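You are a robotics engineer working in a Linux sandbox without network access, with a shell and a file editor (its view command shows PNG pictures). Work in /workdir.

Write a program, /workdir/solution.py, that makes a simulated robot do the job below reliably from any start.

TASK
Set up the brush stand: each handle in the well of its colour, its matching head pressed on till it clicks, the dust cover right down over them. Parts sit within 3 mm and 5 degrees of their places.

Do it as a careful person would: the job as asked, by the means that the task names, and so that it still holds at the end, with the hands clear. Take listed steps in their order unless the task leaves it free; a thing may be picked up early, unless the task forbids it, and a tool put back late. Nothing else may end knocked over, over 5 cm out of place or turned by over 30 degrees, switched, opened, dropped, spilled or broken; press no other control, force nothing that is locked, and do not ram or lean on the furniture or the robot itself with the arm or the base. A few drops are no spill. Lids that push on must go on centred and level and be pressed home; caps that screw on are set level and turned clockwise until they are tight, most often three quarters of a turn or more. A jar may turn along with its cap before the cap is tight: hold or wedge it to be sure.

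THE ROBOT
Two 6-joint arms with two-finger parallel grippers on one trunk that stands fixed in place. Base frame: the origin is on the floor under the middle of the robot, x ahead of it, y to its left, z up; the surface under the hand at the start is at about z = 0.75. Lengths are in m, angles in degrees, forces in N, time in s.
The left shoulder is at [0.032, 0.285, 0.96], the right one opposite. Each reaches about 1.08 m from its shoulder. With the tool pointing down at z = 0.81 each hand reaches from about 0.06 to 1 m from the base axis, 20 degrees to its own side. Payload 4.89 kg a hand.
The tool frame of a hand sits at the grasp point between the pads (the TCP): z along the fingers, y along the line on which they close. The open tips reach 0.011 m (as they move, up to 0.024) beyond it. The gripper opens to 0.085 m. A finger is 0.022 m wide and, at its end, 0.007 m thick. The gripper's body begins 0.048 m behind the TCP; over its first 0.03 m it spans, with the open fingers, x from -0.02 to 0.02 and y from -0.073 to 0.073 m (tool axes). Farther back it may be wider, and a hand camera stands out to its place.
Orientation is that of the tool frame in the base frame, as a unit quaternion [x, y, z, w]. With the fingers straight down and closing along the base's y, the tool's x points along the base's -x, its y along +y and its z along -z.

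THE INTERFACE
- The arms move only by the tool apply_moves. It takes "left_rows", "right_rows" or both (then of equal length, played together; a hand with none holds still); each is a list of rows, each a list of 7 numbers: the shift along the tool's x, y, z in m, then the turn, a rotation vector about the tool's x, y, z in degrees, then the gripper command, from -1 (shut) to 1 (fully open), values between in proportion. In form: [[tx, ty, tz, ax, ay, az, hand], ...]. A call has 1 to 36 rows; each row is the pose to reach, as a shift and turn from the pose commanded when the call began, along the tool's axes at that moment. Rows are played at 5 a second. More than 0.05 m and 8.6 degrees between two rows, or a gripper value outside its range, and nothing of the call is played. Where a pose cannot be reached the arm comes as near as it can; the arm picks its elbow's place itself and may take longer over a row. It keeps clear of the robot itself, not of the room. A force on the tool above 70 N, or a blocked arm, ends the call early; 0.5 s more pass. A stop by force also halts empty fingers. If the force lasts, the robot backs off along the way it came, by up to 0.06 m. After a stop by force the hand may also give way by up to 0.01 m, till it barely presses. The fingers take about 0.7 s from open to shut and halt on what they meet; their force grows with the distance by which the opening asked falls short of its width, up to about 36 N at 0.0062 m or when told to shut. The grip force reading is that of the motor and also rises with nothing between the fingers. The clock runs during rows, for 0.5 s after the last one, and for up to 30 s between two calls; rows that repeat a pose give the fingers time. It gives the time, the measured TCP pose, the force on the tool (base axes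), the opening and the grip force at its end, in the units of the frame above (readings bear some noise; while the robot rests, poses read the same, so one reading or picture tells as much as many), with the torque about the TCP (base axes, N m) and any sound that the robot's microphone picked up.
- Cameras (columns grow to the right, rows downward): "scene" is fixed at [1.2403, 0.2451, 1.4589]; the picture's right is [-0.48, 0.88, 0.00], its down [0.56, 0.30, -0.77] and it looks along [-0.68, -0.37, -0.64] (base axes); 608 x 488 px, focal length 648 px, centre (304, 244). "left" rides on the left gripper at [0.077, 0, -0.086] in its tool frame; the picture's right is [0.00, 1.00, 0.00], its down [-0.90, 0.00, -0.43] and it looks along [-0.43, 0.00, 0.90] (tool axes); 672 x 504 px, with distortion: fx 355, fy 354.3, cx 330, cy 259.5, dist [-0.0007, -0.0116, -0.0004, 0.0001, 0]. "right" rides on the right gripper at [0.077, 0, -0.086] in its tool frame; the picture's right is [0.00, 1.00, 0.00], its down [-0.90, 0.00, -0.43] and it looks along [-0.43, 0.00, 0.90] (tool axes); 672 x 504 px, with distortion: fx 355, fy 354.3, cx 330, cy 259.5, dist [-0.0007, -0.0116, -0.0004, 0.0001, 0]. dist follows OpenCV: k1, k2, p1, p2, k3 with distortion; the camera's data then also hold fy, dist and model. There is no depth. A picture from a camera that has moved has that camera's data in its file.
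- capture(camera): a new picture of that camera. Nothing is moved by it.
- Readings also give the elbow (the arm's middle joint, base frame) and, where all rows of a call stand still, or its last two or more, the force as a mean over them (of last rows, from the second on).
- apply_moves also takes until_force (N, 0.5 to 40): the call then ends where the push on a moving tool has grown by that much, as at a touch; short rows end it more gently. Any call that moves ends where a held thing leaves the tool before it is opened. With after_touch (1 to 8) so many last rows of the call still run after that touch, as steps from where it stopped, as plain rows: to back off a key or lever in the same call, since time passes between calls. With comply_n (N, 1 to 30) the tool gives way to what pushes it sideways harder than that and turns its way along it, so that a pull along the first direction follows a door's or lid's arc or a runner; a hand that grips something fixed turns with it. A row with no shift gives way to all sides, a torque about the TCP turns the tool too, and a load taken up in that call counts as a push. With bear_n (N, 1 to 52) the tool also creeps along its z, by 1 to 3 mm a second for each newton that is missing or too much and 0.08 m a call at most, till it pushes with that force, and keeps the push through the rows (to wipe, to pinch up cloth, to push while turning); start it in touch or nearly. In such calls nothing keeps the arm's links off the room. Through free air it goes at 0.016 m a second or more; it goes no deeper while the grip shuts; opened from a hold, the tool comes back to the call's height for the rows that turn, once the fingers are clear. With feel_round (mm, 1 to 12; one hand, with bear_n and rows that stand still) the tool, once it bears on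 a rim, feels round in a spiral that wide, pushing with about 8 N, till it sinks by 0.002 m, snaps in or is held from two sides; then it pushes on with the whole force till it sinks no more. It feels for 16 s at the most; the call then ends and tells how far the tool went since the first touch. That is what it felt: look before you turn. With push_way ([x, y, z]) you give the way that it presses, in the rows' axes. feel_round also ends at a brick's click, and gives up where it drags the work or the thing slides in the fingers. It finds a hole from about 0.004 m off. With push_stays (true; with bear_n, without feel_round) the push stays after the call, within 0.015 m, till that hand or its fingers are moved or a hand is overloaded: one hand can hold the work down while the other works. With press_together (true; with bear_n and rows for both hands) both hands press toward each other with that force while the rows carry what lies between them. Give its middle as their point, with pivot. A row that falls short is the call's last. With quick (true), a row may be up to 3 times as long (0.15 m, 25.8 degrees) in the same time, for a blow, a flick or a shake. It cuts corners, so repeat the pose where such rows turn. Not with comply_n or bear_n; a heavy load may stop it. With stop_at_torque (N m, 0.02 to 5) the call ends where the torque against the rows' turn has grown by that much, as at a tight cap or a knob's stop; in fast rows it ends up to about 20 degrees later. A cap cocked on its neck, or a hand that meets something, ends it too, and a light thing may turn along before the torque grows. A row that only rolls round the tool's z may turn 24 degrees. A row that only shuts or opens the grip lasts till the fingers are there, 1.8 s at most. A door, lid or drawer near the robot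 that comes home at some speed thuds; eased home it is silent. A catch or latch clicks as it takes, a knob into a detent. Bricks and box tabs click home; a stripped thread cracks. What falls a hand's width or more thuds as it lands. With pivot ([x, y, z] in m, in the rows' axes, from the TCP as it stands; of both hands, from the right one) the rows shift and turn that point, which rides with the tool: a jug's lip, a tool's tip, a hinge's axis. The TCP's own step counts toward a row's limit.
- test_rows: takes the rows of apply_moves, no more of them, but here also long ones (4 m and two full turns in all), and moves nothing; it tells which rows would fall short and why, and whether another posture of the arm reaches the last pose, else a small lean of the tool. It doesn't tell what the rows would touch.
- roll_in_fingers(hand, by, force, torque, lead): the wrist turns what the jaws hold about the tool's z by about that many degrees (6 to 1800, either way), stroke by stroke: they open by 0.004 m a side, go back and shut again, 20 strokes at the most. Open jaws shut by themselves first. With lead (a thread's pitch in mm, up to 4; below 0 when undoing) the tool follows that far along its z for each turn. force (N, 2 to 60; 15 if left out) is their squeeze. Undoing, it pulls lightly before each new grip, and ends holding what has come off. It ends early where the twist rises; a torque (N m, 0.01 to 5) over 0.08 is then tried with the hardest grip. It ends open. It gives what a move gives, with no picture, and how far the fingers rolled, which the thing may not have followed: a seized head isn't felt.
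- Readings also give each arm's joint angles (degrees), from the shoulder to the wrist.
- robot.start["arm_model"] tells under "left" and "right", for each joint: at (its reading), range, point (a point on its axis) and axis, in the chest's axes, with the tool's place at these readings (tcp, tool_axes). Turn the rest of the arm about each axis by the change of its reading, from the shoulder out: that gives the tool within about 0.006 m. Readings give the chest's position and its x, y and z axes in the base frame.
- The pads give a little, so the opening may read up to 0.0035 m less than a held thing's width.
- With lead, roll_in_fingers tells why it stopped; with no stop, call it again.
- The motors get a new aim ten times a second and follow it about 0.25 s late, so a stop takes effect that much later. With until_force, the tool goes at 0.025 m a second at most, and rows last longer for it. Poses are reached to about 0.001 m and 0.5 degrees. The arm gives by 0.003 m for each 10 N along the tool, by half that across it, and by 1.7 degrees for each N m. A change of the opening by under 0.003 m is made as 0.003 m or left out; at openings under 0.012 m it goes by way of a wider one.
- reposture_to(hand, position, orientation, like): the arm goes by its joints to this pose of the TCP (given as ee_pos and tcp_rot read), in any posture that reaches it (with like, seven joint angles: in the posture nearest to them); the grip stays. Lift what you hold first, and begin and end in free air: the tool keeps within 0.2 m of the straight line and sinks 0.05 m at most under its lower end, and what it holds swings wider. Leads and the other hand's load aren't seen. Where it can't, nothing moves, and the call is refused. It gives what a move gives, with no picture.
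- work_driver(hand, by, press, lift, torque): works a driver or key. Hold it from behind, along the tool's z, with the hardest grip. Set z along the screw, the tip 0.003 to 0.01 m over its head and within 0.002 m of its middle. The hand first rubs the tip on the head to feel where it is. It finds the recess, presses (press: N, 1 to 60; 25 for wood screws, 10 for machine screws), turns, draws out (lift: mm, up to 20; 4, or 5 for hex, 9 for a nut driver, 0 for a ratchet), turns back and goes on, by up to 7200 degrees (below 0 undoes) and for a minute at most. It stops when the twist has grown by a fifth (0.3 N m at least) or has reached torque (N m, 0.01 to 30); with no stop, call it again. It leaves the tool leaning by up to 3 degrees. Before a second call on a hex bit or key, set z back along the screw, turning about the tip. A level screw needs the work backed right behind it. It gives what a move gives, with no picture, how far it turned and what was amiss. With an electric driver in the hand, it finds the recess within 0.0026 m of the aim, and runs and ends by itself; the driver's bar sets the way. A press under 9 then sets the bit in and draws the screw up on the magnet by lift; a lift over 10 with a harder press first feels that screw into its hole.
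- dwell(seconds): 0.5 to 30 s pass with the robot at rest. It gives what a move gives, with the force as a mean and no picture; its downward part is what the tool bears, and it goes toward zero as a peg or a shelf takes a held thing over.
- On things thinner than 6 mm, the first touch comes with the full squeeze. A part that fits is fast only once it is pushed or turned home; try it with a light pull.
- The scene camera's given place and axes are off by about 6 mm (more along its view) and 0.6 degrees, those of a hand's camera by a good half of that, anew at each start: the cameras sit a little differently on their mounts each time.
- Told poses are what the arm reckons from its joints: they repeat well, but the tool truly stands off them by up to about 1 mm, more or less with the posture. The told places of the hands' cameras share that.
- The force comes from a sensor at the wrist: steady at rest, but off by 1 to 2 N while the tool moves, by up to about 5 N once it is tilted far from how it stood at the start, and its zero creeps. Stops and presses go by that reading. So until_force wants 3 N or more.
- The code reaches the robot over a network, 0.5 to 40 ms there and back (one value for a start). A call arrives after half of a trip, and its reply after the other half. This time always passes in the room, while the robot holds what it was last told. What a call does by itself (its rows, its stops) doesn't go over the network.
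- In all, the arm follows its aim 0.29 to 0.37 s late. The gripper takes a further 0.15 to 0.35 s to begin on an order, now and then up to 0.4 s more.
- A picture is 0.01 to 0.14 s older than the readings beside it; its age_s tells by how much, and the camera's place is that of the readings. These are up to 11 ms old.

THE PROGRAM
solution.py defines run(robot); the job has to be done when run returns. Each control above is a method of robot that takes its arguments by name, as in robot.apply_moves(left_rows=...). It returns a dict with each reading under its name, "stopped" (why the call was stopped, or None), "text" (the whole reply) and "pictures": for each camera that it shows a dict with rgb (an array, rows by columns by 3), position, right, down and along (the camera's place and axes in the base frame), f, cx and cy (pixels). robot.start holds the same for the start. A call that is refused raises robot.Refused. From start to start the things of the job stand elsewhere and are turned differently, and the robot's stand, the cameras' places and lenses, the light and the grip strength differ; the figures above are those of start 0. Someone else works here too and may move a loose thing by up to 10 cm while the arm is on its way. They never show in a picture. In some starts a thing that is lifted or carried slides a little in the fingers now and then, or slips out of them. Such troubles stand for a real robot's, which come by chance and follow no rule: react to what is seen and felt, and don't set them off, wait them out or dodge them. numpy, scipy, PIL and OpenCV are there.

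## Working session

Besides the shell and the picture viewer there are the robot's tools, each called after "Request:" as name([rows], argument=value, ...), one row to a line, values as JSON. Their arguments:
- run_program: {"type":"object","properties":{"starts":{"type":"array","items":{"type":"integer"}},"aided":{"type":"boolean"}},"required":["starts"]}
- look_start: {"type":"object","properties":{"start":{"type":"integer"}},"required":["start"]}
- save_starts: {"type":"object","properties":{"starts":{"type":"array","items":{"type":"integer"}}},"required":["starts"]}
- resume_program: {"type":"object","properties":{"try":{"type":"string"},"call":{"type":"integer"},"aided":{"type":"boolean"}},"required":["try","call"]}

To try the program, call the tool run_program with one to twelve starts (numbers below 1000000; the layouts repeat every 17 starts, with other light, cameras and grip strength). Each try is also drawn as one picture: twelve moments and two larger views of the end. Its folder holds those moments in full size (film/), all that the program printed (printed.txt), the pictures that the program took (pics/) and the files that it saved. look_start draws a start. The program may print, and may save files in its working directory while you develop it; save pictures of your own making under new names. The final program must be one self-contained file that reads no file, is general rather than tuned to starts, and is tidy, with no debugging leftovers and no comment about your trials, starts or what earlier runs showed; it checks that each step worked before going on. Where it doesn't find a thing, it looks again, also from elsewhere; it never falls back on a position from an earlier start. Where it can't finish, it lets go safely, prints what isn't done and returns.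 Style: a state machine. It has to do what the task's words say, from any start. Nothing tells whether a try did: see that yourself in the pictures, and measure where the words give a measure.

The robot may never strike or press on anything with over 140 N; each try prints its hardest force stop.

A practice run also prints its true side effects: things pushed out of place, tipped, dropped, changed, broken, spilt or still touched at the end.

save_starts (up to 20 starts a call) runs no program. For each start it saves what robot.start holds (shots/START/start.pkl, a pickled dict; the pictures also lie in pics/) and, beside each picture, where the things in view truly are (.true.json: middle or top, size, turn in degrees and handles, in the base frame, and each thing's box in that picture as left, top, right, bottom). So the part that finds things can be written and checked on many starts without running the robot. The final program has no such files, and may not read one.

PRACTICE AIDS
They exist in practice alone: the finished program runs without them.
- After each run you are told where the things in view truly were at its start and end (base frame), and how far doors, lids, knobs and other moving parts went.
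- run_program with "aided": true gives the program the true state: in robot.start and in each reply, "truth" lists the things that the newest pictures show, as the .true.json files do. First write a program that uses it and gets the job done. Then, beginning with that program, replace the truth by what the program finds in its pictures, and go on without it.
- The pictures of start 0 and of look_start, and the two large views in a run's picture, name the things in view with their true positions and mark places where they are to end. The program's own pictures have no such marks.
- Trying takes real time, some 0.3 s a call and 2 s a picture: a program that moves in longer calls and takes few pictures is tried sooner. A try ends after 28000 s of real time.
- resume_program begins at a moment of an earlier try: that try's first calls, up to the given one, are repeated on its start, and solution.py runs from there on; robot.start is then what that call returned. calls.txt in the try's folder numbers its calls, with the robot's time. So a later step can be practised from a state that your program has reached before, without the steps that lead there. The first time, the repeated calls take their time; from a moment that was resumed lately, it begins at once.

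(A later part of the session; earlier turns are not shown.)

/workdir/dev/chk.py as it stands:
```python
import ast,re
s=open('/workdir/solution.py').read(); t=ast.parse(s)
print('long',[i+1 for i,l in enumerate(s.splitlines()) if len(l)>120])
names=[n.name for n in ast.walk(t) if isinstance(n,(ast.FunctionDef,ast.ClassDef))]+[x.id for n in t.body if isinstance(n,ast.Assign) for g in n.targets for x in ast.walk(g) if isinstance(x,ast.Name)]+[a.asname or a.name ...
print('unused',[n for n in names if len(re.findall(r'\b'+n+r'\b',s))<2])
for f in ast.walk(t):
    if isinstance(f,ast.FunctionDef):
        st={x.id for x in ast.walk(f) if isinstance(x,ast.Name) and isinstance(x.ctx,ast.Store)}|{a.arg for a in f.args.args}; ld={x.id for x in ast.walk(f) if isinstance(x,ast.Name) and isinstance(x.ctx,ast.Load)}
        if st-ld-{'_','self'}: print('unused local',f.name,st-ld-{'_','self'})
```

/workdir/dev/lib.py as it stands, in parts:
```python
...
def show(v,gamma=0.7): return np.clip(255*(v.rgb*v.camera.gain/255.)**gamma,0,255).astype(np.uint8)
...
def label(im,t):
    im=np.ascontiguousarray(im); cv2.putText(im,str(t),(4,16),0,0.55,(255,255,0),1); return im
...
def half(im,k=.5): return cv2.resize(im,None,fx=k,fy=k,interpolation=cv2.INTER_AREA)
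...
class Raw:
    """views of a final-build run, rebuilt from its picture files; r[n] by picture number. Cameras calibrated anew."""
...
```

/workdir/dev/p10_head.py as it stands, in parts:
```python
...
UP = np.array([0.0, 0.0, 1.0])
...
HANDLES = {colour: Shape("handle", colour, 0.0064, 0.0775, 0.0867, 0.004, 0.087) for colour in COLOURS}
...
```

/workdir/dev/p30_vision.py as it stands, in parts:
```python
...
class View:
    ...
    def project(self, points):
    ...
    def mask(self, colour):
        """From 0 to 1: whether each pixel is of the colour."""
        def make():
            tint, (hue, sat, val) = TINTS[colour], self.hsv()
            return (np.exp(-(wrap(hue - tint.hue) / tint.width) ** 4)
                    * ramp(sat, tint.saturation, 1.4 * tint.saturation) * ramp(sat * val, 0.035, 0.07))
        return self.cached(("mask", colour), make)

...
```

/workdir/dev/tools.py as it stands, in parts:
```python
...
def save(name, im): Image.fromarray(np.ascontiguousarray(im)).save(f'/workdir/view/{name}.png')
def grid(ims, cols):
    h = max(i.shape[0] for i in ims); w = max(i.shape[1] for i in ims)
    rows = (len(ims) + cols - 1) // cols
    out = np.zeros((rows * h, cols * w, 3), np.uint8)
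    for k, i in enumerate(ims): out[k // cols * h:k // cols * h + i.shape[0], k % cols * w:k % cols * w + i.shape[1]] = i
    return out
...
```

Request:
run_program(starts=[7009,7010,7011,7012,7013,7014,7015,7016,7017,7018,7019,7020], aided=false)

```text
start 7009: the program ran to its end; ended at 527 s after 243 calls; force stops 0; side effects: none; picture: runs/040_start7009/film.png
truly, at the start (base frame, m): brush stand middle [0.801, -0.123, 0.771], turned -84.0 degrees; brush handle middle [0.719, 0.111, 0.801], turned 87.0 degrees; brush handle middle [0.727, 0.236, 0.801], turned 87.0 degrees; brush handle middle [0.717, 0.069, 0.801], turned 87.0 degrees; brush handle middle [0.722, 0.153, 0.801], turned 87.0 degrees; brush handle middle [0.724, 0.194, 0.801], turned 87.0 degrees; dust cover middle [0.812, 0.147, 0.843], turned 87.0 degrees; powder brush head middle [0.727, -0.348, 0.788], turned 85.0 degrees; blusher brush head middle [0.715, -0.474, 0.785], turned 85.0 degrees; contour brush head middle [0.723, -0.39, 0.782], turned 85.0 degrees; blending brush head middle [0.731, -0.307, 0.781], turned 85.0 degrees; shader brush head middle [0.719, -0.432, 0.778], turned 85.0 degrees; brush head board middle [0.723, -0.39, 0.758], turned -95.0 degrees; brush pot middle [0.965, -0.275, 0.798], turned -90.0 degrees; handle board middle [0.772, 0.15, 0.765], turned -93.0 degrees; lipstick cap middle [1.065, -0.265, 0.8], turned -73.0 degrees
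truly, at the end (base frame, m): brush stand middle [0.801, -0.123, 0.771], turned -84.0 degrees; brush handle middle [0.794, -0.047, 0.805], turned 84.0 degrees; brush handle middle [0.797, -0.085, 0.805], turned 96.0 degrees; brush handle middle [0.801, -0.123, 0.805], turned 85.0 degrees; brush handle middle [0.805, -0.16, 0.805], turned 85.0 degrees; brush handle middle [0.808, -0.198, 0.805], turned 93.0 degrees; dust cover middle [0.801, -0.123, 0.847], turned 95.0 degrees; powder brush head middle [0.794, -0.047, 0.87], turned 75.0 degrees; blusher brush head middle [0.797, -0.085, 0.867], turned 107.0 degrees; contour brush head middle [0.801, -0.122, 0.865], turned 75.0 degrees; blending brush head middle [0.805, -0.16, 0.863], turned 163.0 degrees; shader brush head middle [0.808, -0.198, 0.86], turned 103.0 degrees; brush head board middle [0.723, -0.39, 0.758], turned -95.0 degrees
truly, parts that move: top desk drawer slides from 0 (shut) to 343 (open) mm: 0 at the start, 0 to 0 on the way, 0 at the end; pencil drawer slides from 0 (shut) to 190 (open) mm: 68 at the start, 68 to 68 on the way, 68 at the end
The brush stand is set up.

start 7010: the program ran to its end; ended at 635 s after 319 calls; force stops 0; side effects: none; picture: runs/040_start7010/film.png
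truly, at the start (base frame, m): brush stand middle [0.89, 0.022, 0.771], turned -88.0 degrees; brush handle middle [0.79, 0.222, 0.801], turned 91.0 degrees; brush handle middle [0.789, 0.348, 0.801], turned 91.0 degrees; brush handle middle [0.791, 0.18, 0.801], turned 91.0 degrees; brush handle middle [0.79, 0.264, 0.801], turned 91.0 degrees; brush handle middle [0.789, 0.306, 0.801], turned 91.0 degrees; dust cover middle [0.88, 0.265, 0.843], turned 91.0 degrees; powder brush head middle [0.796, -0.188, 0.788], turned 91.0 degrees; blusher brush head middle [0.798, -0.314, 0.785], turned 91.0 degrees; contour brush head middle [0.796, -0.23, 0.782], turned 91.0 degrees; blending brush head middle [0.749, -0.147, 0.757], turned -173.0 degrees; shader brush head middle [0.779, -0.267, 0.765], turned -87.0 degrees; brush head board middle [0.796, -0.23, 0.758], turned -89.0 degrees; handle board middle [0.84, 0.264, 0.765], turned -89.0 degrees
truly, at the end (base frame, m): brush stand middle [0.89, 0.022, 0.771], turned -88.0 degrees; brush handle middle [0.888, 0.098, 0.805], turned 105.0 degrees; brush handle middle [0.889, 0.06, 0.805], turned 91.0 degrees; brush handle middle [0.89, 0.022, 0.805], turned 80.0 degrees; brush handle middle [0.891, -0.016, 0.805], turned 80.0 degrees; brush handle middle [0.893, -0.054, 0.805], turned 58.0 degrees; dust cover middle [0.89, 0.023, 0.847], turned 93.0 degrees; powder brush head middle [0.888, 0.098, 0.87], turned 100.0 degrees; blusher brush head middle [0.889, 0.06, 0.868], turned 110.0 degrees; contour brush head middle [0.89, 0.022, 0.865], turned 96.0 degrees; blending brush head middle [0.891, -0.016, 0.864], turned 150.0 degrees; shader brush head middle [0.893, -0.054, 0.861], turned 172.0 degrees
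truly, parts that move: pencil drawer slides from 0 (shut) to 190 (open) mm: 68 at the start, 68 to 68 on the way, 68 at the end; top desk drawer slides from 0 (shut) to 343 (open) mm: 0 at the start, 0 to 0 on the way, 0 at the end
The brush stand is set up.

start 7011: the program ran to its end; ended at 655 s after 289 calls; force stops 0; side effects: none; picture: runs/040_start7011/film.png
truly, at the start (base frame, m): brush stand middle [0.827, -0.209, 0.771], turned -91.0 degrees; brush handle middle [0.705, 0.058, 0.801], turned 91.0 degrees; brush handle middle [0.702, 0.184, 0.801], turned 91.0 degrees; brush handle middle [0.706, 0.016, 0.801], turned 91.0 degrees; brush handle middle [0.704, 0.1, 0.801], turned 91.0 degrees; brush handle middle [0.703, 0.142, 0.801], turned 91.0 degrees; dust cover middle [0.794, 0.102, 0.843], turned 91.0 degrees; powder brush head middle [0.743, -0.323, 0.788], turned 90.0 degrees; blusher brush head middle [0.782, -0.455, 0.766], turned -48.0 degrees; contour brush head middle [0.743, -0.365, 0.782], turned 90.0 degrees; blending brush head middle [0.743, -0.281, 0.781], turned 90.0 degrees; shader brush head middle [0.706, -0.392, 0.757], turned -150.0 degrees; handle board middle [0.754, 0.101, 0.765], turned -89.0 degrees; brush head board middle [0.743, -0.365, 0.758], turned -90.0 degrees
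truly, at the end (base frame, m): brush stand middle [0.827, -0.209, 0.771], turned -91.0 degrees; brush handle middle [0.828, -0.133, 0.805], turned 81.0 degrees; brush handle middle [0.828, -0.171, 0.805], turned 92.0 degrees; brush handle middle [0.827, -0.209, 0.805], turned 80.0 degrees; brush handle middle [0.826, -0.247, 0.805], turned 89.0 degrees; brush handle middle [0.826, -0.286, 0.805], turned 92.0 degrees; dust cover middle [0.827, -0.209, 0.847], turned 89.0 degrees; powder brush head middle [0.828, -0.133, 0.87], turned 90.0 degrees; blusher brush head middle [0.828, -0.171, 0.867], turned -128.0 degrees; contour brush head middle [0.827, -0.209, 0.864], turned 79.0 degrees; blending brush head middle [0.826, -0.247, 0.864], turned 150.0 degrees; shader brush head middle [0.826, -0.286, 0.861], turned -166.0 degrees; brush head board middle [0.743, -0.365, 0.758], turned -90.0 degrees
truly, parts that move: pencil drawer slides from 0 (shut) to 190 (open) mm: 68 at the start, 68 to 68 on the way, 68 at the end; top desk drawer slides from 0 (shut) to 343 (open) mm: 0 at the start, 0 to 0 on the way, 0 at the end
The brush stand is set up.

start 7012: the program ran to its end; ended at 661 s after 313 calls; force stops 0; side effects: none; picture: runs/040_start7012/film.png
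truly, at the start (base frame, m): brush stand middle [0.76, -0.023, 0.771], turned -85.0 degrees; brush handle middle [0.671, 0.202, 0.801], turned 98.0 degrees; brush handle middle [0.653, 0.327, 0.801], turned 98.0 degrees; brush handle middle [0.677, 0.161, 0.801], turned 98.0 degrees; brush handle middle [0.665, 0.244, 0.801], turned 98.0 degrees; brush handle middle [0.659, 0.285, 0.801], turned 98.0 degrees; dust cover middle [0.754, 0.257, 0.843], turned 98.0 degrees; powder brush head middle [0.666, -0.242, 0.788], turned 91.0 degrees; blusher brush head middle [0.713, -0.368, 0.767], turned 11.0 degrees; contour brush head middle [0.667, -0.284, 0.782], turned 91.0 degrees; blending brush head middle [0.665, -0.2, 0.781], turned 91.0 degrees; shader brush head middle [0.668, -0.326, 0.778], turned 91.0 degrees; brush head board middle [0.667, -0.284, 0.758], turned -89.0 degrees; brush pot middle [0.915, -0.175, 0.798], turned -90.0 degrees; handle board middle [0.715, 0.251, 0.765], turned -82.0 degrees; lipstick cap middle [1.015, -0.165, 0.8], turned -73.0 degrees
truly, at the end (base frame, m): brush stand middle [0.76, -0.023, 0.771], turned -85.0 degrees; brush handle middle [0.754, 0.053, 0.805], turned 85.0 degrees; brush handle middle [0.757, 0.015, 0.805], turned 106.0 degrees; brush handle middle [0.76, -0.023, 0.805], turned 86.0 degrees; brush handle middle [0.764, -0.06, 0.805], turned -179.0 degrees; brush handle middle [0.767, -0.099, 0.805], turned 86.0 degrees; dust cover middle [0.76, -0.022, 0.847], turned 95.0 degrees; powder brush head middle [0.754, 0.053, 0.87], turned 83.0 degrees; blusher brush head middle [0.757, 0.015, 0.867], turned -175.0 degrees; contour brush head middle [0.76, -0.023, 0.865], turned 100.0 degrees; blending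 brush head middle [0.763, -0.06, 0.863], turned 179.0 degrees; shader brush head middle [0.767, -0.099, 0.861], turned 109.0 degrees; brush head board middle [0.667, -0.284, 0.758], turned -89.0 degrees; eyebrow pencil cap middle [0.755, -0.573, 0.755], turned 54.0 degrees; pencil drawer middle [0.65, -0.559, 0.691], slid to 0.068 (shut 0.0, open 0.19); handle board middle [0.715, 0.251, 0.765], turned -82.0 degrees
truly, parts that move: pencil drawer slides from 0 (shut) to 190 (open) mm: 68 at the start, 68 to 68 on the way, 68 at the end; spray bottle trigger turns from 0 (shut) to 20 (open) degrees: -0 at the start, -0 to -0 on the way, -0 at the end; top desk drawer slides from 0 (shut) to 343 (open) mm: 0 at the start, 0 to 0 on the way, 0 at the end
Setback: the yellow handle slipped out of the fingers
Setback: the fingers closed to 0.0 mm, which is not the yellow handle
Setback: the yellow handle slipped out of the fingers
The brush stand is set up.

start 7013: the program ran to its end; ended at 536 s after 244 calls; force stops 0; side effects: none; picture: runs/040_start7013/film.png
truly, at the start (base frame, m): brush stand middle [0.867, -0.075, 0.771], turned 86.0 degrees; brush handle middle [0.785, 0.138, 0.801], turned 101.0 degrees; brush handle middle [0.761, 0.261, 0.801], turned 101.0 degrees; brush handle middle [0.793, 0.097, 0.801], turned 101.0 degrees; brush handle middle [0.777, 0.179, 0.801], turned 101.0 degrees; brush handle middle [0.769, 0.22, 0.801], turned 101.0 degrees; dust cover middle [0.865, 0.196, 0.843], turned 101.0 degrees; powder brush head middle [0.808, -0.276, 0.788], turned 83.0 degrees; blusher brush head middle [0.698, -0.446, 0.76], turned 21.0 degrees; contour brush head middle [0.803, -0.318, 0.782], turned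 83.0 degrees; blending brush head middle [0.813, -0.235, 0.781], turned 83.0 degrees; shader brush head middle [0.798, -0.36, 0.778], turned 83.0 degrees; brush head board middle [0.803, -0.318, 0.758], turned -97.0 degrees; handle board middle [0.826, 0.188, 0.765], turned -79.0 degrees
truly, at the end (base frame, m): brush stand middle [0.867, -0.075, 0.771], turned 86.0 degrees; brush handle middle [0.862, -0.151, 0.805], turned 77.0 degrees; brush handle middle [0.865, -0.113, 0.805], turned 99.0 degrees; brush handle middle [0.867, -0.075, 0.805], turned 79.0 degrees; brush handle middle [0.87, -0.037, 0.805], turned 64.0 degrees; brush handle middle [0.872, 0.001, 0.805], turned 61.0 degrees; dust cover middle [0.866, -0.075, 0.847], turned 86.0 degrees; powder brush head middle [0.862, -0.151, 0.87], turned 89.0 degrees; blusher brush head middle [0.865, -0.113, 0.867], turned -157.0 degrees; contour brush head middle [0.867, -0.075, 0.865], turned 82.0 degrees; blending brush head middle [0.87, -0.037, 0.864], turned 93.0 degrees; shader brush head middle [0.872, 0.001, 0.861], turned 79.0 degrees
truly, parts that move: spray bottle trigger turns from 0 (shut) to 20 (open) degrees: -0 at the start, -0 to -0 on the way, -0 at the end; top desk drawer slides from 0 (shut) to 343 (open) mm: 0 at the start, 0 to 0 on the way, 0 at the end; pencil drawer slides from 0 (shut) to 190 (open) mm: 68 at the start, 68 to 68 on the way, 68 at the end
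The brush stand is set up.

start 7014: the program ran to its end; ended at 540 s after 253 calls; force stops 0; side effects: none; picture: runs/040_start7014/film.png
truly, at the start (base frame, m): brush stand middle [0.732, -0.059, 0.771], turned -43.0 degrees; brush handle middle [0.679, 0.157, 0.801], turned 95.0 degrees; brush handle middle [0.669, 0.283, 0.801], turned 95.0 degrees; brush handle middle [0.683, 0.115, 0.801], turned 95.0 degrees; brush handle middle [0.676, 0.199, 0.801], turned 95.0 degrees; brush handle middle [0.672, 0.241, 0.801], turned 95.0 degrees; dust cover middle [0.766, 0.206, 0.843], turned 95.0 degrees; powder brush head middle [0.705, -0.295, 0.788], turned 78.0 degrees; blusher brush head middle [0.679, -0.418, 0.785], turned 78.0 degrees; contour brush head middle [0.696, -0.336, 0.782], turned 78.0 degrees; blending brush head middle [0.714, -0.253, 0.781], turned 78.0 degrees; shader brush head middle [0.688, -0.377, 0.778], turned 78.0 degrees; handle board middle [0.726, 0.203, 0.765], turned -85.0 degrees; brush head board middle [0.696, -0.336, 0.758], turned -102.0 degrees
truly, at the end (base frame, m): brush stand middle [0.732, -0.059, 0.771], turned -43.0 degrees; brush handle middle [0.677, -0.007, 0.805], turned 133.0 degrees; brush handle middle [0.705, -0.033, 0.805], turned 144.0 degrees; brush handle middle [0.732, -0.06, 0.805], turned 132.0 degrees; brush handle middle [0.76, -0.085, 0.805], turned 141.0 degrees; brush handle middle [0.788, -0.112, 0.805], turned 132.0 degrees; dust cover middle [0.733, -0.06, 0.847], turned 137.0 degrees; powder brush head middle [0.677, -0.007, 0.87], turned 139.0 degrees; blusher brush head middle [0.705, -0.033, 0.867], turned 88.0 degrees; contour brush head middle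 [0.732, -0.06, 0.865], turned 118.0 degrees; blending brush head middle [0.76, -0.085, 0.863], turned 156.0 degrees; shader brush head middle [0.788, -0.112, 0.86], turned 146.0 degrees; brush head board middle [0.696, -0.336, 0.758], turned -102.0 degrees; pencil drawer middle [0.65, -0.609, 0.691], slid to 0.068 (shut 0.0, open 0.19); eyebrow pencil cap middle [0.755, -0.623, 0.755], turned 54.0 degrees
truly, parts that move: pencil drawer slides from 0 (shut) to 190 (open) mm: 68 at the start, 68 to 68 on the way, 68 at the end; top desk drawer slides from 0 (shut) to 343 (open) mm: 0 at the start, 0 to 0 on the way, 0 at the end
The brush stand is set up.

start 7015: the program ran to its end; ended at 610 s after 285 calls; force stops 0; side effects: none; picture: runs/040_start7015/film.png
truly, at the start (base frame, m): brush stand middle [0.865, -0.017, 0.771], turned 107.0 degrees; brush handle middle [0.742, 0.23, 0.801], turned 89.0 degrees; brush handle middle [0.743, 0.356, 0.801], turned 89.0 degrees; brush handle middle [0.741, 0.188, 0.801], turned 89.0 degrees; brush handle middle [0.742, 0.272, 0.801], turned 89.0 degrees; brush handle middle [0.743, 0.314, 0.801], turned 89.0 degrees; dust cover middle [0.832, 0.271, 0.843], turned 89.0 degrees; powder brush head middle [0.734, -0.277, 0.762], turned -94.0 degrees; blusher brush head middle [0.747, -0.422, 0.76], turned 29.0 degrees; contour brush head middle [0.808, -0.3, 0.782], turned 105.0 degrees; blending brush head middle [0.826, -0.201, 0.757], turned 20.0 degrees; shader brush head middle [0.775, -0.366, 0.757], turned 81.0 degrees; brush head board middle [0.808, -0.3, 0.758], turned -75.0 degrees; handle board middle [0.792, 0.271, 0.765], turned -91.0 degrees; eyebrow pencil cap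 middle [0.855, -0.573, 0.755], turned 54.0 degrees; pencil drawer middle [0.75, -0.559, 0.691], slid to 0.068 (shut 0.0, open 0.19)
truly, at the end (base frame, m): brush stand middle [0.865, -0.017, 0.771], turned 107.0 degrees; brush handle middle [0.886, -0.09, 0.805], turned 95.0 degrees; brush handle middle [0.875, -0.054, 0.805], turned 55.0 degrees; brush handle middle [0.865, -0.017, 0.805], turned 97.0 degrees; brush handle middle [0.854, 0.019, 0.805], turned 86.0 degrees; brush handle middle [0.843, 0.055, 0.805], turned 86.0 degrees; dust cover middle [0.865, -0.017, 0.847], turned 107.0 degrees; powder brush head middle [0.887, -0.091, 0.87], turned -133.0 degrees; blusher brush head middle [0.875, -0.054, 0.868], turned -57.0 degrees; contour brush head middle [0.865, -0.017, 0.865], turned 122.0 degrees; blending brush head middle [0.855, 0.02, 0.864], turned -174.0 degrees; shader brush head middle [0.843, 0.056, 0.86], turned -2.0 degrees
truly, parts that move: pencil drawer slides from 0 (shut) to 190 (open) mm: 68 at the start, 68 to 68 on the way, 68 at the end; spray bottle trigger turns from 0 (shut) to 20 (open) degrees: -0 at the start, -0 to -0 on the way, -0 at the end; top desk drawer slides from 0 (shut) to 343 (open) mm: 0 at the start, 0 to 0 on the way, 0 at the end
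The brush stand is set up.

start 7016: the program ran to its end; ended at 537 s after 244 calls; force stops 0; side effects: none; picture: runs/040_start7016/film.png
truly, at the start (base frame, m): brush stand middle [0.89, -0.021, 0.771], turned -91.0 degrees; brush handle middle [0.843, 0.227, 0.801], turned 86.0 degrees; brush handle middle [0.852, 0.353, 0.801], turned 86.0 degrees; brush handle middle [0.84, 0.186, 0.801], turned 86.0 degrees; brush handle middle [0.846, 0.269, 0.801], turned 86.0 degrees; brush handle middle [0.849, 0.311, 0.801], turned 86.0 degrees; dust cover middle [0.936, 0.263, 0.843], turned 86.0 degrees; powder brush head middle [0.859, -0.224, 0.788], turned 98.0 degrees; blusher brush head middle [0.827, -0.342, 0.766], turned -143.0 degrees; contour brush head middle [0.865, -0.266, 0.782], turned 98.0 degrees; blending brush head middle [0.853, -0.183, 0.781], turned 98.0 degrees; shader brush head middle [0.871, -0.308, 0.778], turned 98.0 degrees
truly, at the end (base frame, m): brush stand middle [0.89, -0.021, 0.771], turned -91.0 degrees; brush handle middle [0.892, 0.055, 0.805], turned 56.0 degrees; brush handle middle [0.891, 0.017, 0.805], turned 86.0 degrees; brush handle middle [0.89, -0.021, 0.805], turned 65.0 degrees; brush handle middle [0.889, -0.059, 0.805], turned 94.0 degrees; brush handle middle [0.888, -0.097, 0.805], turned 86.0 degrees; dust cover middle [0.89, -0.021, 0.847], turned 89.0 degrees; powder brush head middle [0.892, 0.055, 0.87], turned 82.0 degrees; blusher brush head middle [0.891, 0.017, 0.867], turned -162.0 degrees; contour brush head middle [0.89, -0.021, 0.865], turned 70.0 degrees; blending brush head middle [0.889, -0.059, 0.863], turned 98.0 degrees; shader brush head middle [0.888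, -0.097, 0.861], turned 48.0 degrees
truly, parts that move: top desk drawer slides from 0 (shut) to 343 (open) mm: 0 at the start, 0 to 0 on the way, 0 at the end; pencil drawer slides from 0 (shut) to 190 (open) mm: 68 at the start, 68 to 68 on the way, 68 at the end
The brush stand is set up.

start 7017: the program ran to its end; ended at 548 s after 254 calls; force stops 0; side effects: none; picture: runs/040_start7017/film.png
truly, at the start (base frame, m): brush stand middle [0.783, -0.062, 0.771], turned -93.0 degrees; brush handle middle [0.691, 0.168, 0.801], turned 83.0 degrees; brush handle middle [0.705, 0.293, 0.801], turned 83.0 degrees; brush handle middle [0.686, 0.126, 0.801], turned 83.0 degrees; brush handle middle [0.696, 0.209, 0.801], turned 83.0 degrees; brush handle middle [0.7, 0.251, 0.801], turned 83.0 degrees; dust cover middle [0.785, 0.199, 0.843], turned 83.0 degrees; powder brush head middle [0.668, -0.289, 0.788], turned 83.0 degrees; blusher brush head middle [0.653, -0.414, 0.785], turned 83.0 degrees; contour brush head middle [0.663, -0.331, 0.782], turned 83.0 degrees; blending brush head middle [0.722, -0.2, 0.757], turned 19.0 degrees; shader brush head middle [0.729, -0.335, 0.757], turned 149.0 degrees; brush head board middle [0.663, -0.331, 0.758], turned -97.0 degrees; handle board middle [0.745, 0.204, 0.765], turned -97.0 degrees; brush pot middle [0.915, -0.225, 0.798], turned -90.0 degrees; lipstick cap middle [1.015, -0.215, 0.8], turned -73.0 degrees
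truly, at the end (base frame, m): brush stand middle [0.783, -0.062, 0.771], turned -93.0 degrees; brush handle middle [0.788, 0.014, 0.805], turned 83.0 degrees; brush handle middle [0.785, -0.024, 0.805], turned 82.0 degrees; brush handle middle [0.783, -0.062, 0.805], turned 81.0 degrees; brush handle middle [0.781, -0.1, 0.805], turned 91.0 degrees; brush handle middle [0.779, -0.138, 0.805], turned 90.0 degrees; dust cover middle [0.782, -0.062, 0.847], turned 87.0 degrees; powder brush head middle [0.788, 0.014, 0.87], turned 74.0 degrees; blusher brush head middle [0.785, -0.024, 0.867], turned 105.0 degrees; contour brush head middle [0.783, -0.062, 0.865], turned 73.0 degrees; blending brush head middle [0.781, -0.1, 0.863], turned 155.0 degrees; shader brush head middle [0.779, -0.138, 0.861], turned 170.0 degrees; brush head board middle [0.663, -0.331, 0.758], turned -97.0 degrees; pencil drawer middle [0.65, -0.609, 0.691], slid to 0.068 (shut 0.0, open 0.19); eyebrow pencil cap middle [0.755, -0.623, 0.755], turned 54.0 degrees
truly, parts that move: pencil drawer slides from 0 (shut) to 190 (open) mm: 68 at the start, 68 to 68 on the way, 68 at the end
The brush stand is set up.

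start 7018: the program ran to its end; ended at 534 s after 242 calls; force stops 0; side effects: none; picture: runs/040_start7018/film.png
truly, at the start (base frame, m): brush stand middle [0.832, -0.09, 0.771], turned -25.0 degrees; brush handle middle [0.789, 0.135, 0.801], turned 94.0 degrees; brush handle middle [0.779, 0.26, 0.801], turned 94.0 degrees; brush handle middle [0.792, 0.093, 0.801], turned 94.0 degrees; brush handle middle [0.786, 0.176, 0.801], turned 94.0 degrees; brush handle middle [0.782, 0.218, 0.801], turned 94.0 degrees; dust cover middle [0.875, 0.183, 0.843], turned 94.0 degrees; powder brush head middle [0.807, -0.274, 0.788], turned 74.0 degrees; blusher brush head middle [0.823, -0.464, 0.76], turned 137.0 degrees; contour brush head middle [0.795, -0.315, 0.782], turned 74.0 degrees; blending brush head middle [0.818, -0.234, 0.781], turned 74.0 degrees; shader brush head middle [0.782, -0.391, 0.765], turned -160.0 degrees; brush head board middle [0.795, -0.315, 0.758], turned -106.0 degrees
truly, at the end (base frame, m): brush stand middle [0.832, -0.09, 0.771], turned -25.0 degrees; brush handle middle [0.764, -0.058, 0.805], turned 145.0 degrees; brush handle middle [0.798, -0.074, 0.805], turned 159.0 degrees; brush handle middle [0.832, -0.09, 0.805], turned 143.0 degrees; brush handle middle [0.867, -0.106, 0.805], turned 164.0 degrees; brush handle middle [0.901, -0.123, 0.805], turned 72.0 degrees; dust cover middle [0.832, -0.091, 0.847], turned 155.0 degrees; powder brush head middle [0.764, -0.058, 0.87], turned 118.0 degrees; blusher brush head middle [0.798, -0.074, 0.867], turned -3.0 degrees; contour brush head middle [0.832, -0.09, 0.864], turned 136.0 degrees; blending brush head middle [0.867, -0.106, 0.864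], turned 158.0 degrees; shader brush head middle [0.901, -0.123, 0.86], turned -12.0 degrees
truly, parts that move: top desk drawer slides from 0 (shut) to 343 (open) mm: 0 at the start, 0 to 0 on the way, 0 at the end; pencil drawer slides from 0 (shut) to 190 (open) mm: 68 at the start, 68 to 68 on the way, 68 at the end
The brush stand is set up.

start 7019: the program ran to its end; ended at 577 s after 258 calls; force stops 0; side effects: none; picture: runs/040_start7019/film.png
truly, at the start (base frame, m): brush stand middle [0.881, -0.139, 0.771], turned -89.0 degrees; brush handle middle [0.788, 0.108, 0.801], turned 107.0 degrees; brush handle middle [0.752, 0.228, 0.801], turned 107.0 degrees; brush handle middle [0.8, 0.067, 0.801], turned 107.0 degrees; brush handle middle [0.776, 0.148, 0.801], turned 107.0 degrees; brush handle middle [0.764, 0.188, 0.801], turned 107.0 degrees; dust cover middle [0.862, 0.174, 0.843], turned 107.0 degrees; powder brush head middle [0.808, -0.312, 0.768], turned -152.0 degrees; blusher brush head middle [0.797, -0.485, 0.785], turned 70.0 degrees; contour brush head middle [0.825, -0.406, 0.782], turned 70.0 degrees; blending brush head middle [0.785, -0.26, 0.757], turned 112.0 degrees; shader brush head middle [0.811, -0.445, 0.778], turned 70.0 degrees; brush head board middle [0.825, -0.406, 0.758], turned -110.0 degrees; handle board middle [0.824, 0.162, 0.765], turned -73.0 degrees
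truly, at the end (base frame, m): brush stand middle [0.881, -0.139, 0.771], turned -89.0 degrees; brush handle middle [0.881, -0.063, 0.805], turned 79.0 degrees; brush handle middle [0.881, -0.102, 0.805], turned 105.0 degrees; brush handle middle [0.881, -0.139, 0.805], turned 77.0 degrees; brush handle middle [0.882, -0.177, 0.805], turned 83.0 degrees; brush handle middle [0.883, -0.216, 0.805], turned 103.0 degrees; dust cover middle [0.882, -0.139, 0.847], turned 91.0 degrees; powder brush head middle [0.881, -0.063, 0.87], turned -165.0 degrees; blusher brush head middle [0.881, -0.102, 0.868], turned 101.0 degrees; contour brush head middle [0.881, -0.139, 0.865], turned 70.0 degrees; blending brush head middle [0.882, -0.177, 0.864], turned 154.0 degrees; shader brush head middle [0.883, -0.216, 0.86], turned 90.0 degrees
truly, parts that move: spray bottle trigger turns from 0 (shut) to 20 (open) degrees: -0 at the start, -0 to -0 on the way, -0 at the end; pencil drawer slides from 0 (shut) to 190 (open) mm: 68 at the start, 68 to 68 on the way, 68 at the end; top desk drawer slides from 0 (shut) to 343 (open) mm: 0 at the start, 0 to 0 on the way, 0 at the end
The brush stand is set up.

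start 7020: the program ran to its end; ended at 625 s after 288 calls; force stops 0; side effects: none; picture: runs/040_start7020/film.png
truly, at the start (base frame, m): brush stand middle [0.901, -0.212, 0.771], turned -92.0 degrees; brush handle middle [0.784, 0.096, 0.801], turned 84.0 degrees; brush handle middle [0.796, 0.221, 0.801], turned 84.0 degrees; brush handle middle [0.78, 0.054, 0.801], turned 84.0 degrees; brush handle middle [0.788, 0.137, 0.801], turned 84.0 degrees; brush handle middle [0.792, 0.179, 0.801], turned 84.0 degrees; dust cover middle [0.878, 0.129, 0.843], turned 84.0 degrees; powder brush head middle [0.787, -0.335, 0.788], turned 97.0 degrees; blusher brush head middle [0.763, -0.482, 0.767], turned -142.0 degrees; contour brush head middle [0.792, -0.377, 0.782], turned 97.0 degrees; blending brush head middle [0.782, -0.294, 0.781], turned 97.0 degrees; shader brush head middle [0.817, -0.408, 0.766], turned -128.0 degrees; handle board middle [0.838, 0.132, 0.765], turned -96.0 degrees; brush head board middle [0.792, -0.377, 0.758], turned -83.0 degrees
truly, at the end (base frame, m): brush stand middle [0.901, -0.212, 0.771], turned -92.0 degrees; brush handle middle [0.903, -0.136, 0.805], turned 88.0 degrees; brush handle middle [0.902, -0.174, 0.805], turned 83.0 degrees; brush handle middle [0.901, -0.212, 0.805], turned 82.0 degrees; brush handle middle [0.9, -0.25, 0.805], turned 82.0 degrees; brush handle middle [0.899, -0.288, 0.805], turned 83.0 degrees; dust cover middle [0.901, -0.211, 0.847], turned 88.0 degrees; powder brush head middle [0.903, -0.136, 0.87], turned 85.0 degrees; blusher brush head middle [0.902, -0.174, 0.867], turned -158.0 degrees; contour brush head middle [0.901, -0.212, 0.865], turned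 74.0 degrees; blending brush head middle [0.9, -0.25, 0.863], turned 157.0 degrees; shader brush head middle [0.899, -0.287, 0.861], turned 142.0 degrees; brush head board middle [0.792, -0.377, 0.758], turned -83.0 degrees
truly, parts that move: spray bottle trigger turns from 0 (shut) to 20 (open) degrees: -0 at the start, -0 to -0 on the way, -0 at the end; pencil drawer slides from 0 (shut) to 190 (open) mm: 68 at the start, 68 to 68 on the way, 68 at the end
Setback: the yellow handle slipped out of the fingers
Setback: the teal head slipped out of the fingers
The brush stand is set up.
```

```bash
cd /workdir/dev; cat > t_end.py <<'EOF'
from lib import *
ims=[]
for s in range(7009,7021):
    r=Raw(f'040_start{s}')
    ns=list(r.files); pair=[]
    for cand in (ns[-11:-5], ns[-2:]):
        best=None
        for n in cand:
            v=r[n]; px=v.project(r.stand.centre[None]+0.055*UP)[0]; d=np.linalg.norm(v.eye-r.stand.centre)
            if not (60<px[0]<612 and 0<px[1]<450) or d>.45: continue
            sc=min(v.mask(c).sum() for c in HANDLES)*(d>.19)+1e-3*n
            if best is None or sc>best[0]: best=(sc,n,v,px)
        _,n,v,px=best
        im=show(v); x,y=int(px[0]),int(px[1])
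        x0=int(np.clip(x-200,0,672-400)); y0=int(np.clip(y-160,0,504-300))
        pair.append(label(half(im[y0:y0+300,x0:x0+400],.75),f'{s} pic {n}'))
    ims+=pair
save('a',grid(ims,6))
EOF
python3 t_end.py
```

```text
(no output)
```

View /workdir/view/a.png

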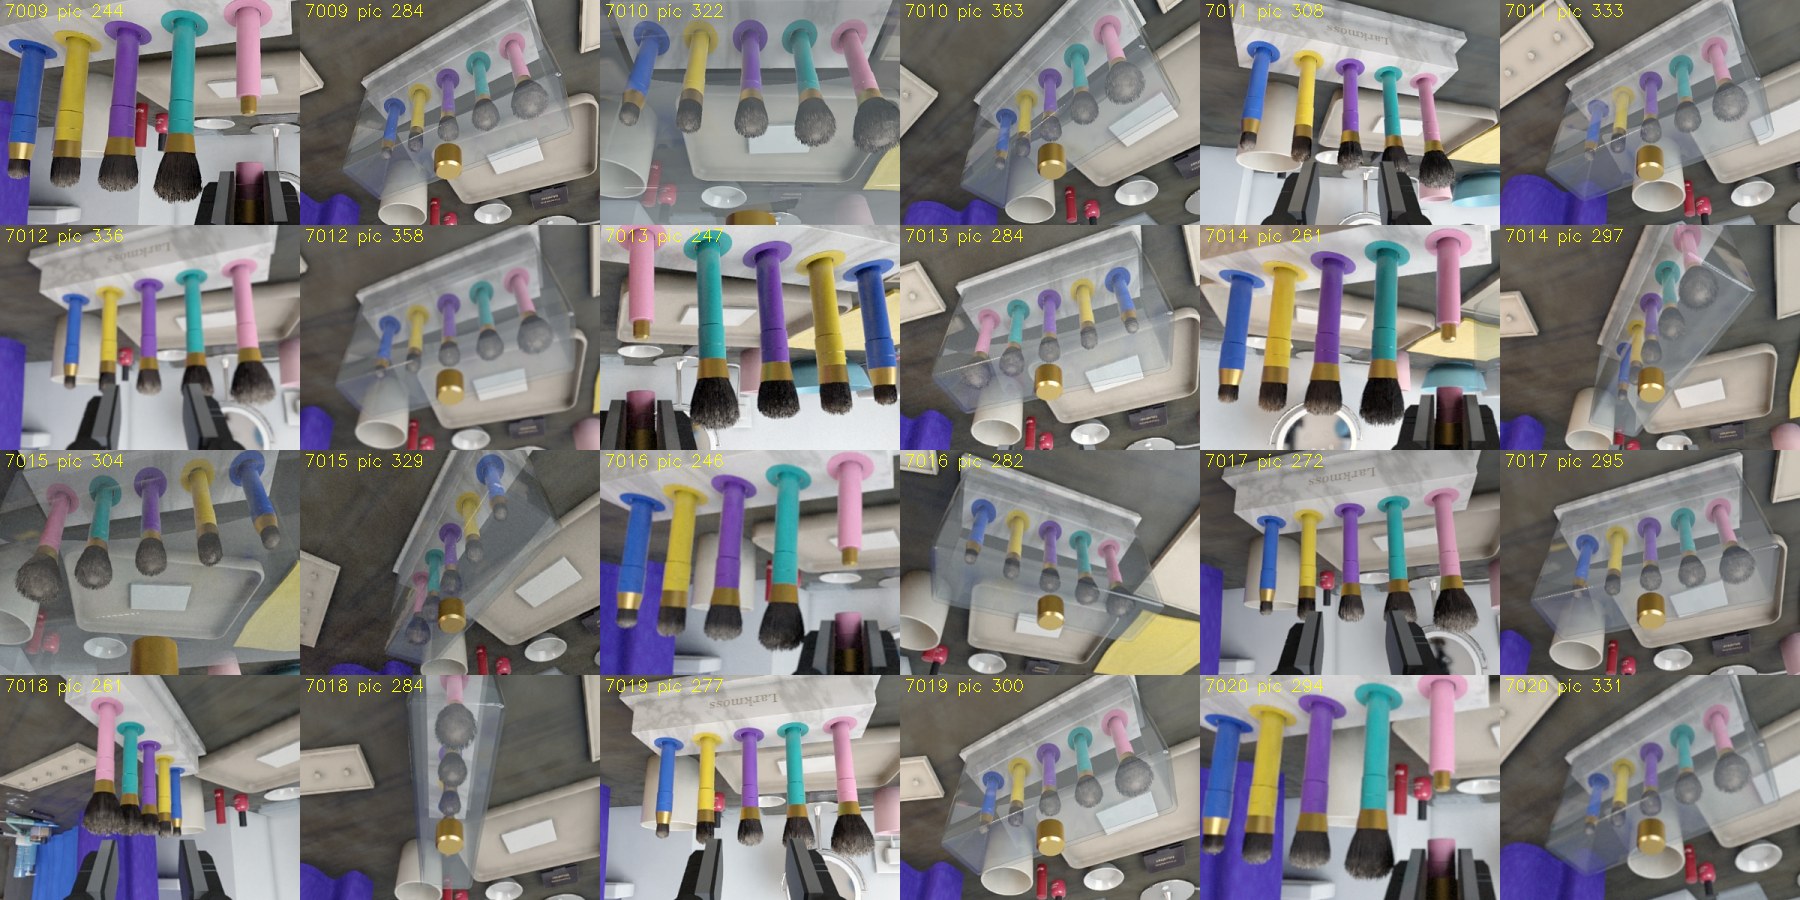

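```bash
cd /workdir; for d in runs/038_start6001 runs/039_start6024 runs/040_start7020; do cmp solution.py $d/solution.py && echo "same as $d"; done; (cd dev; python3 chk.py); grep -nE "open\(|truth|pickle|import (os|sys|json)" solution.py; grep -lE "slipped" runs/0{38,39,40}_start*/printed.txt | sed 's/runs\///;s/\/printed.txt//' | tr '\n' ' '; echo; cat runs/0{38,39,40}_start*/printed.txt | sort | uniq -c | sort -rn
```

```text
same as runs/038_start6001
same as runs/039_start6024
same as runs/040_start7020
long []
unused ['__str__']
038_start6002 038_start6005 038_start6007 038_start6008 039_start6015 039_start6023 040_start7012 040_start7020 
     35 The brush stand is set up.
      5 Setback: not in sight: teal head
      3 Setback: the yellow handle slipped out of the fingers
      2 Setback: the yellow head slipped out of the fingers
      2 Setback: the teal head slipped out of the fingers
      1 Setback: the teal head is not where it was seen
      1 Setback: the teal head has swung round in the fingers
      1 Setback: the teal handle slipped out of the fingers
      1 Setback: the right arm did not get through: stopped in row 11 (right hand): the held thing left the tool; the commanded pose is now the measured one
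      1 Setback: the pink head slipped out of the fingers
      1 Setback: the fingers closed to 0.0 mm, which is not the yellow handle
      1 Setback: the dust cover is not where it seemed to be
      1 Setback: the blue head slipped out of the fingers
      1 Not in place: teal head, dust cover
```

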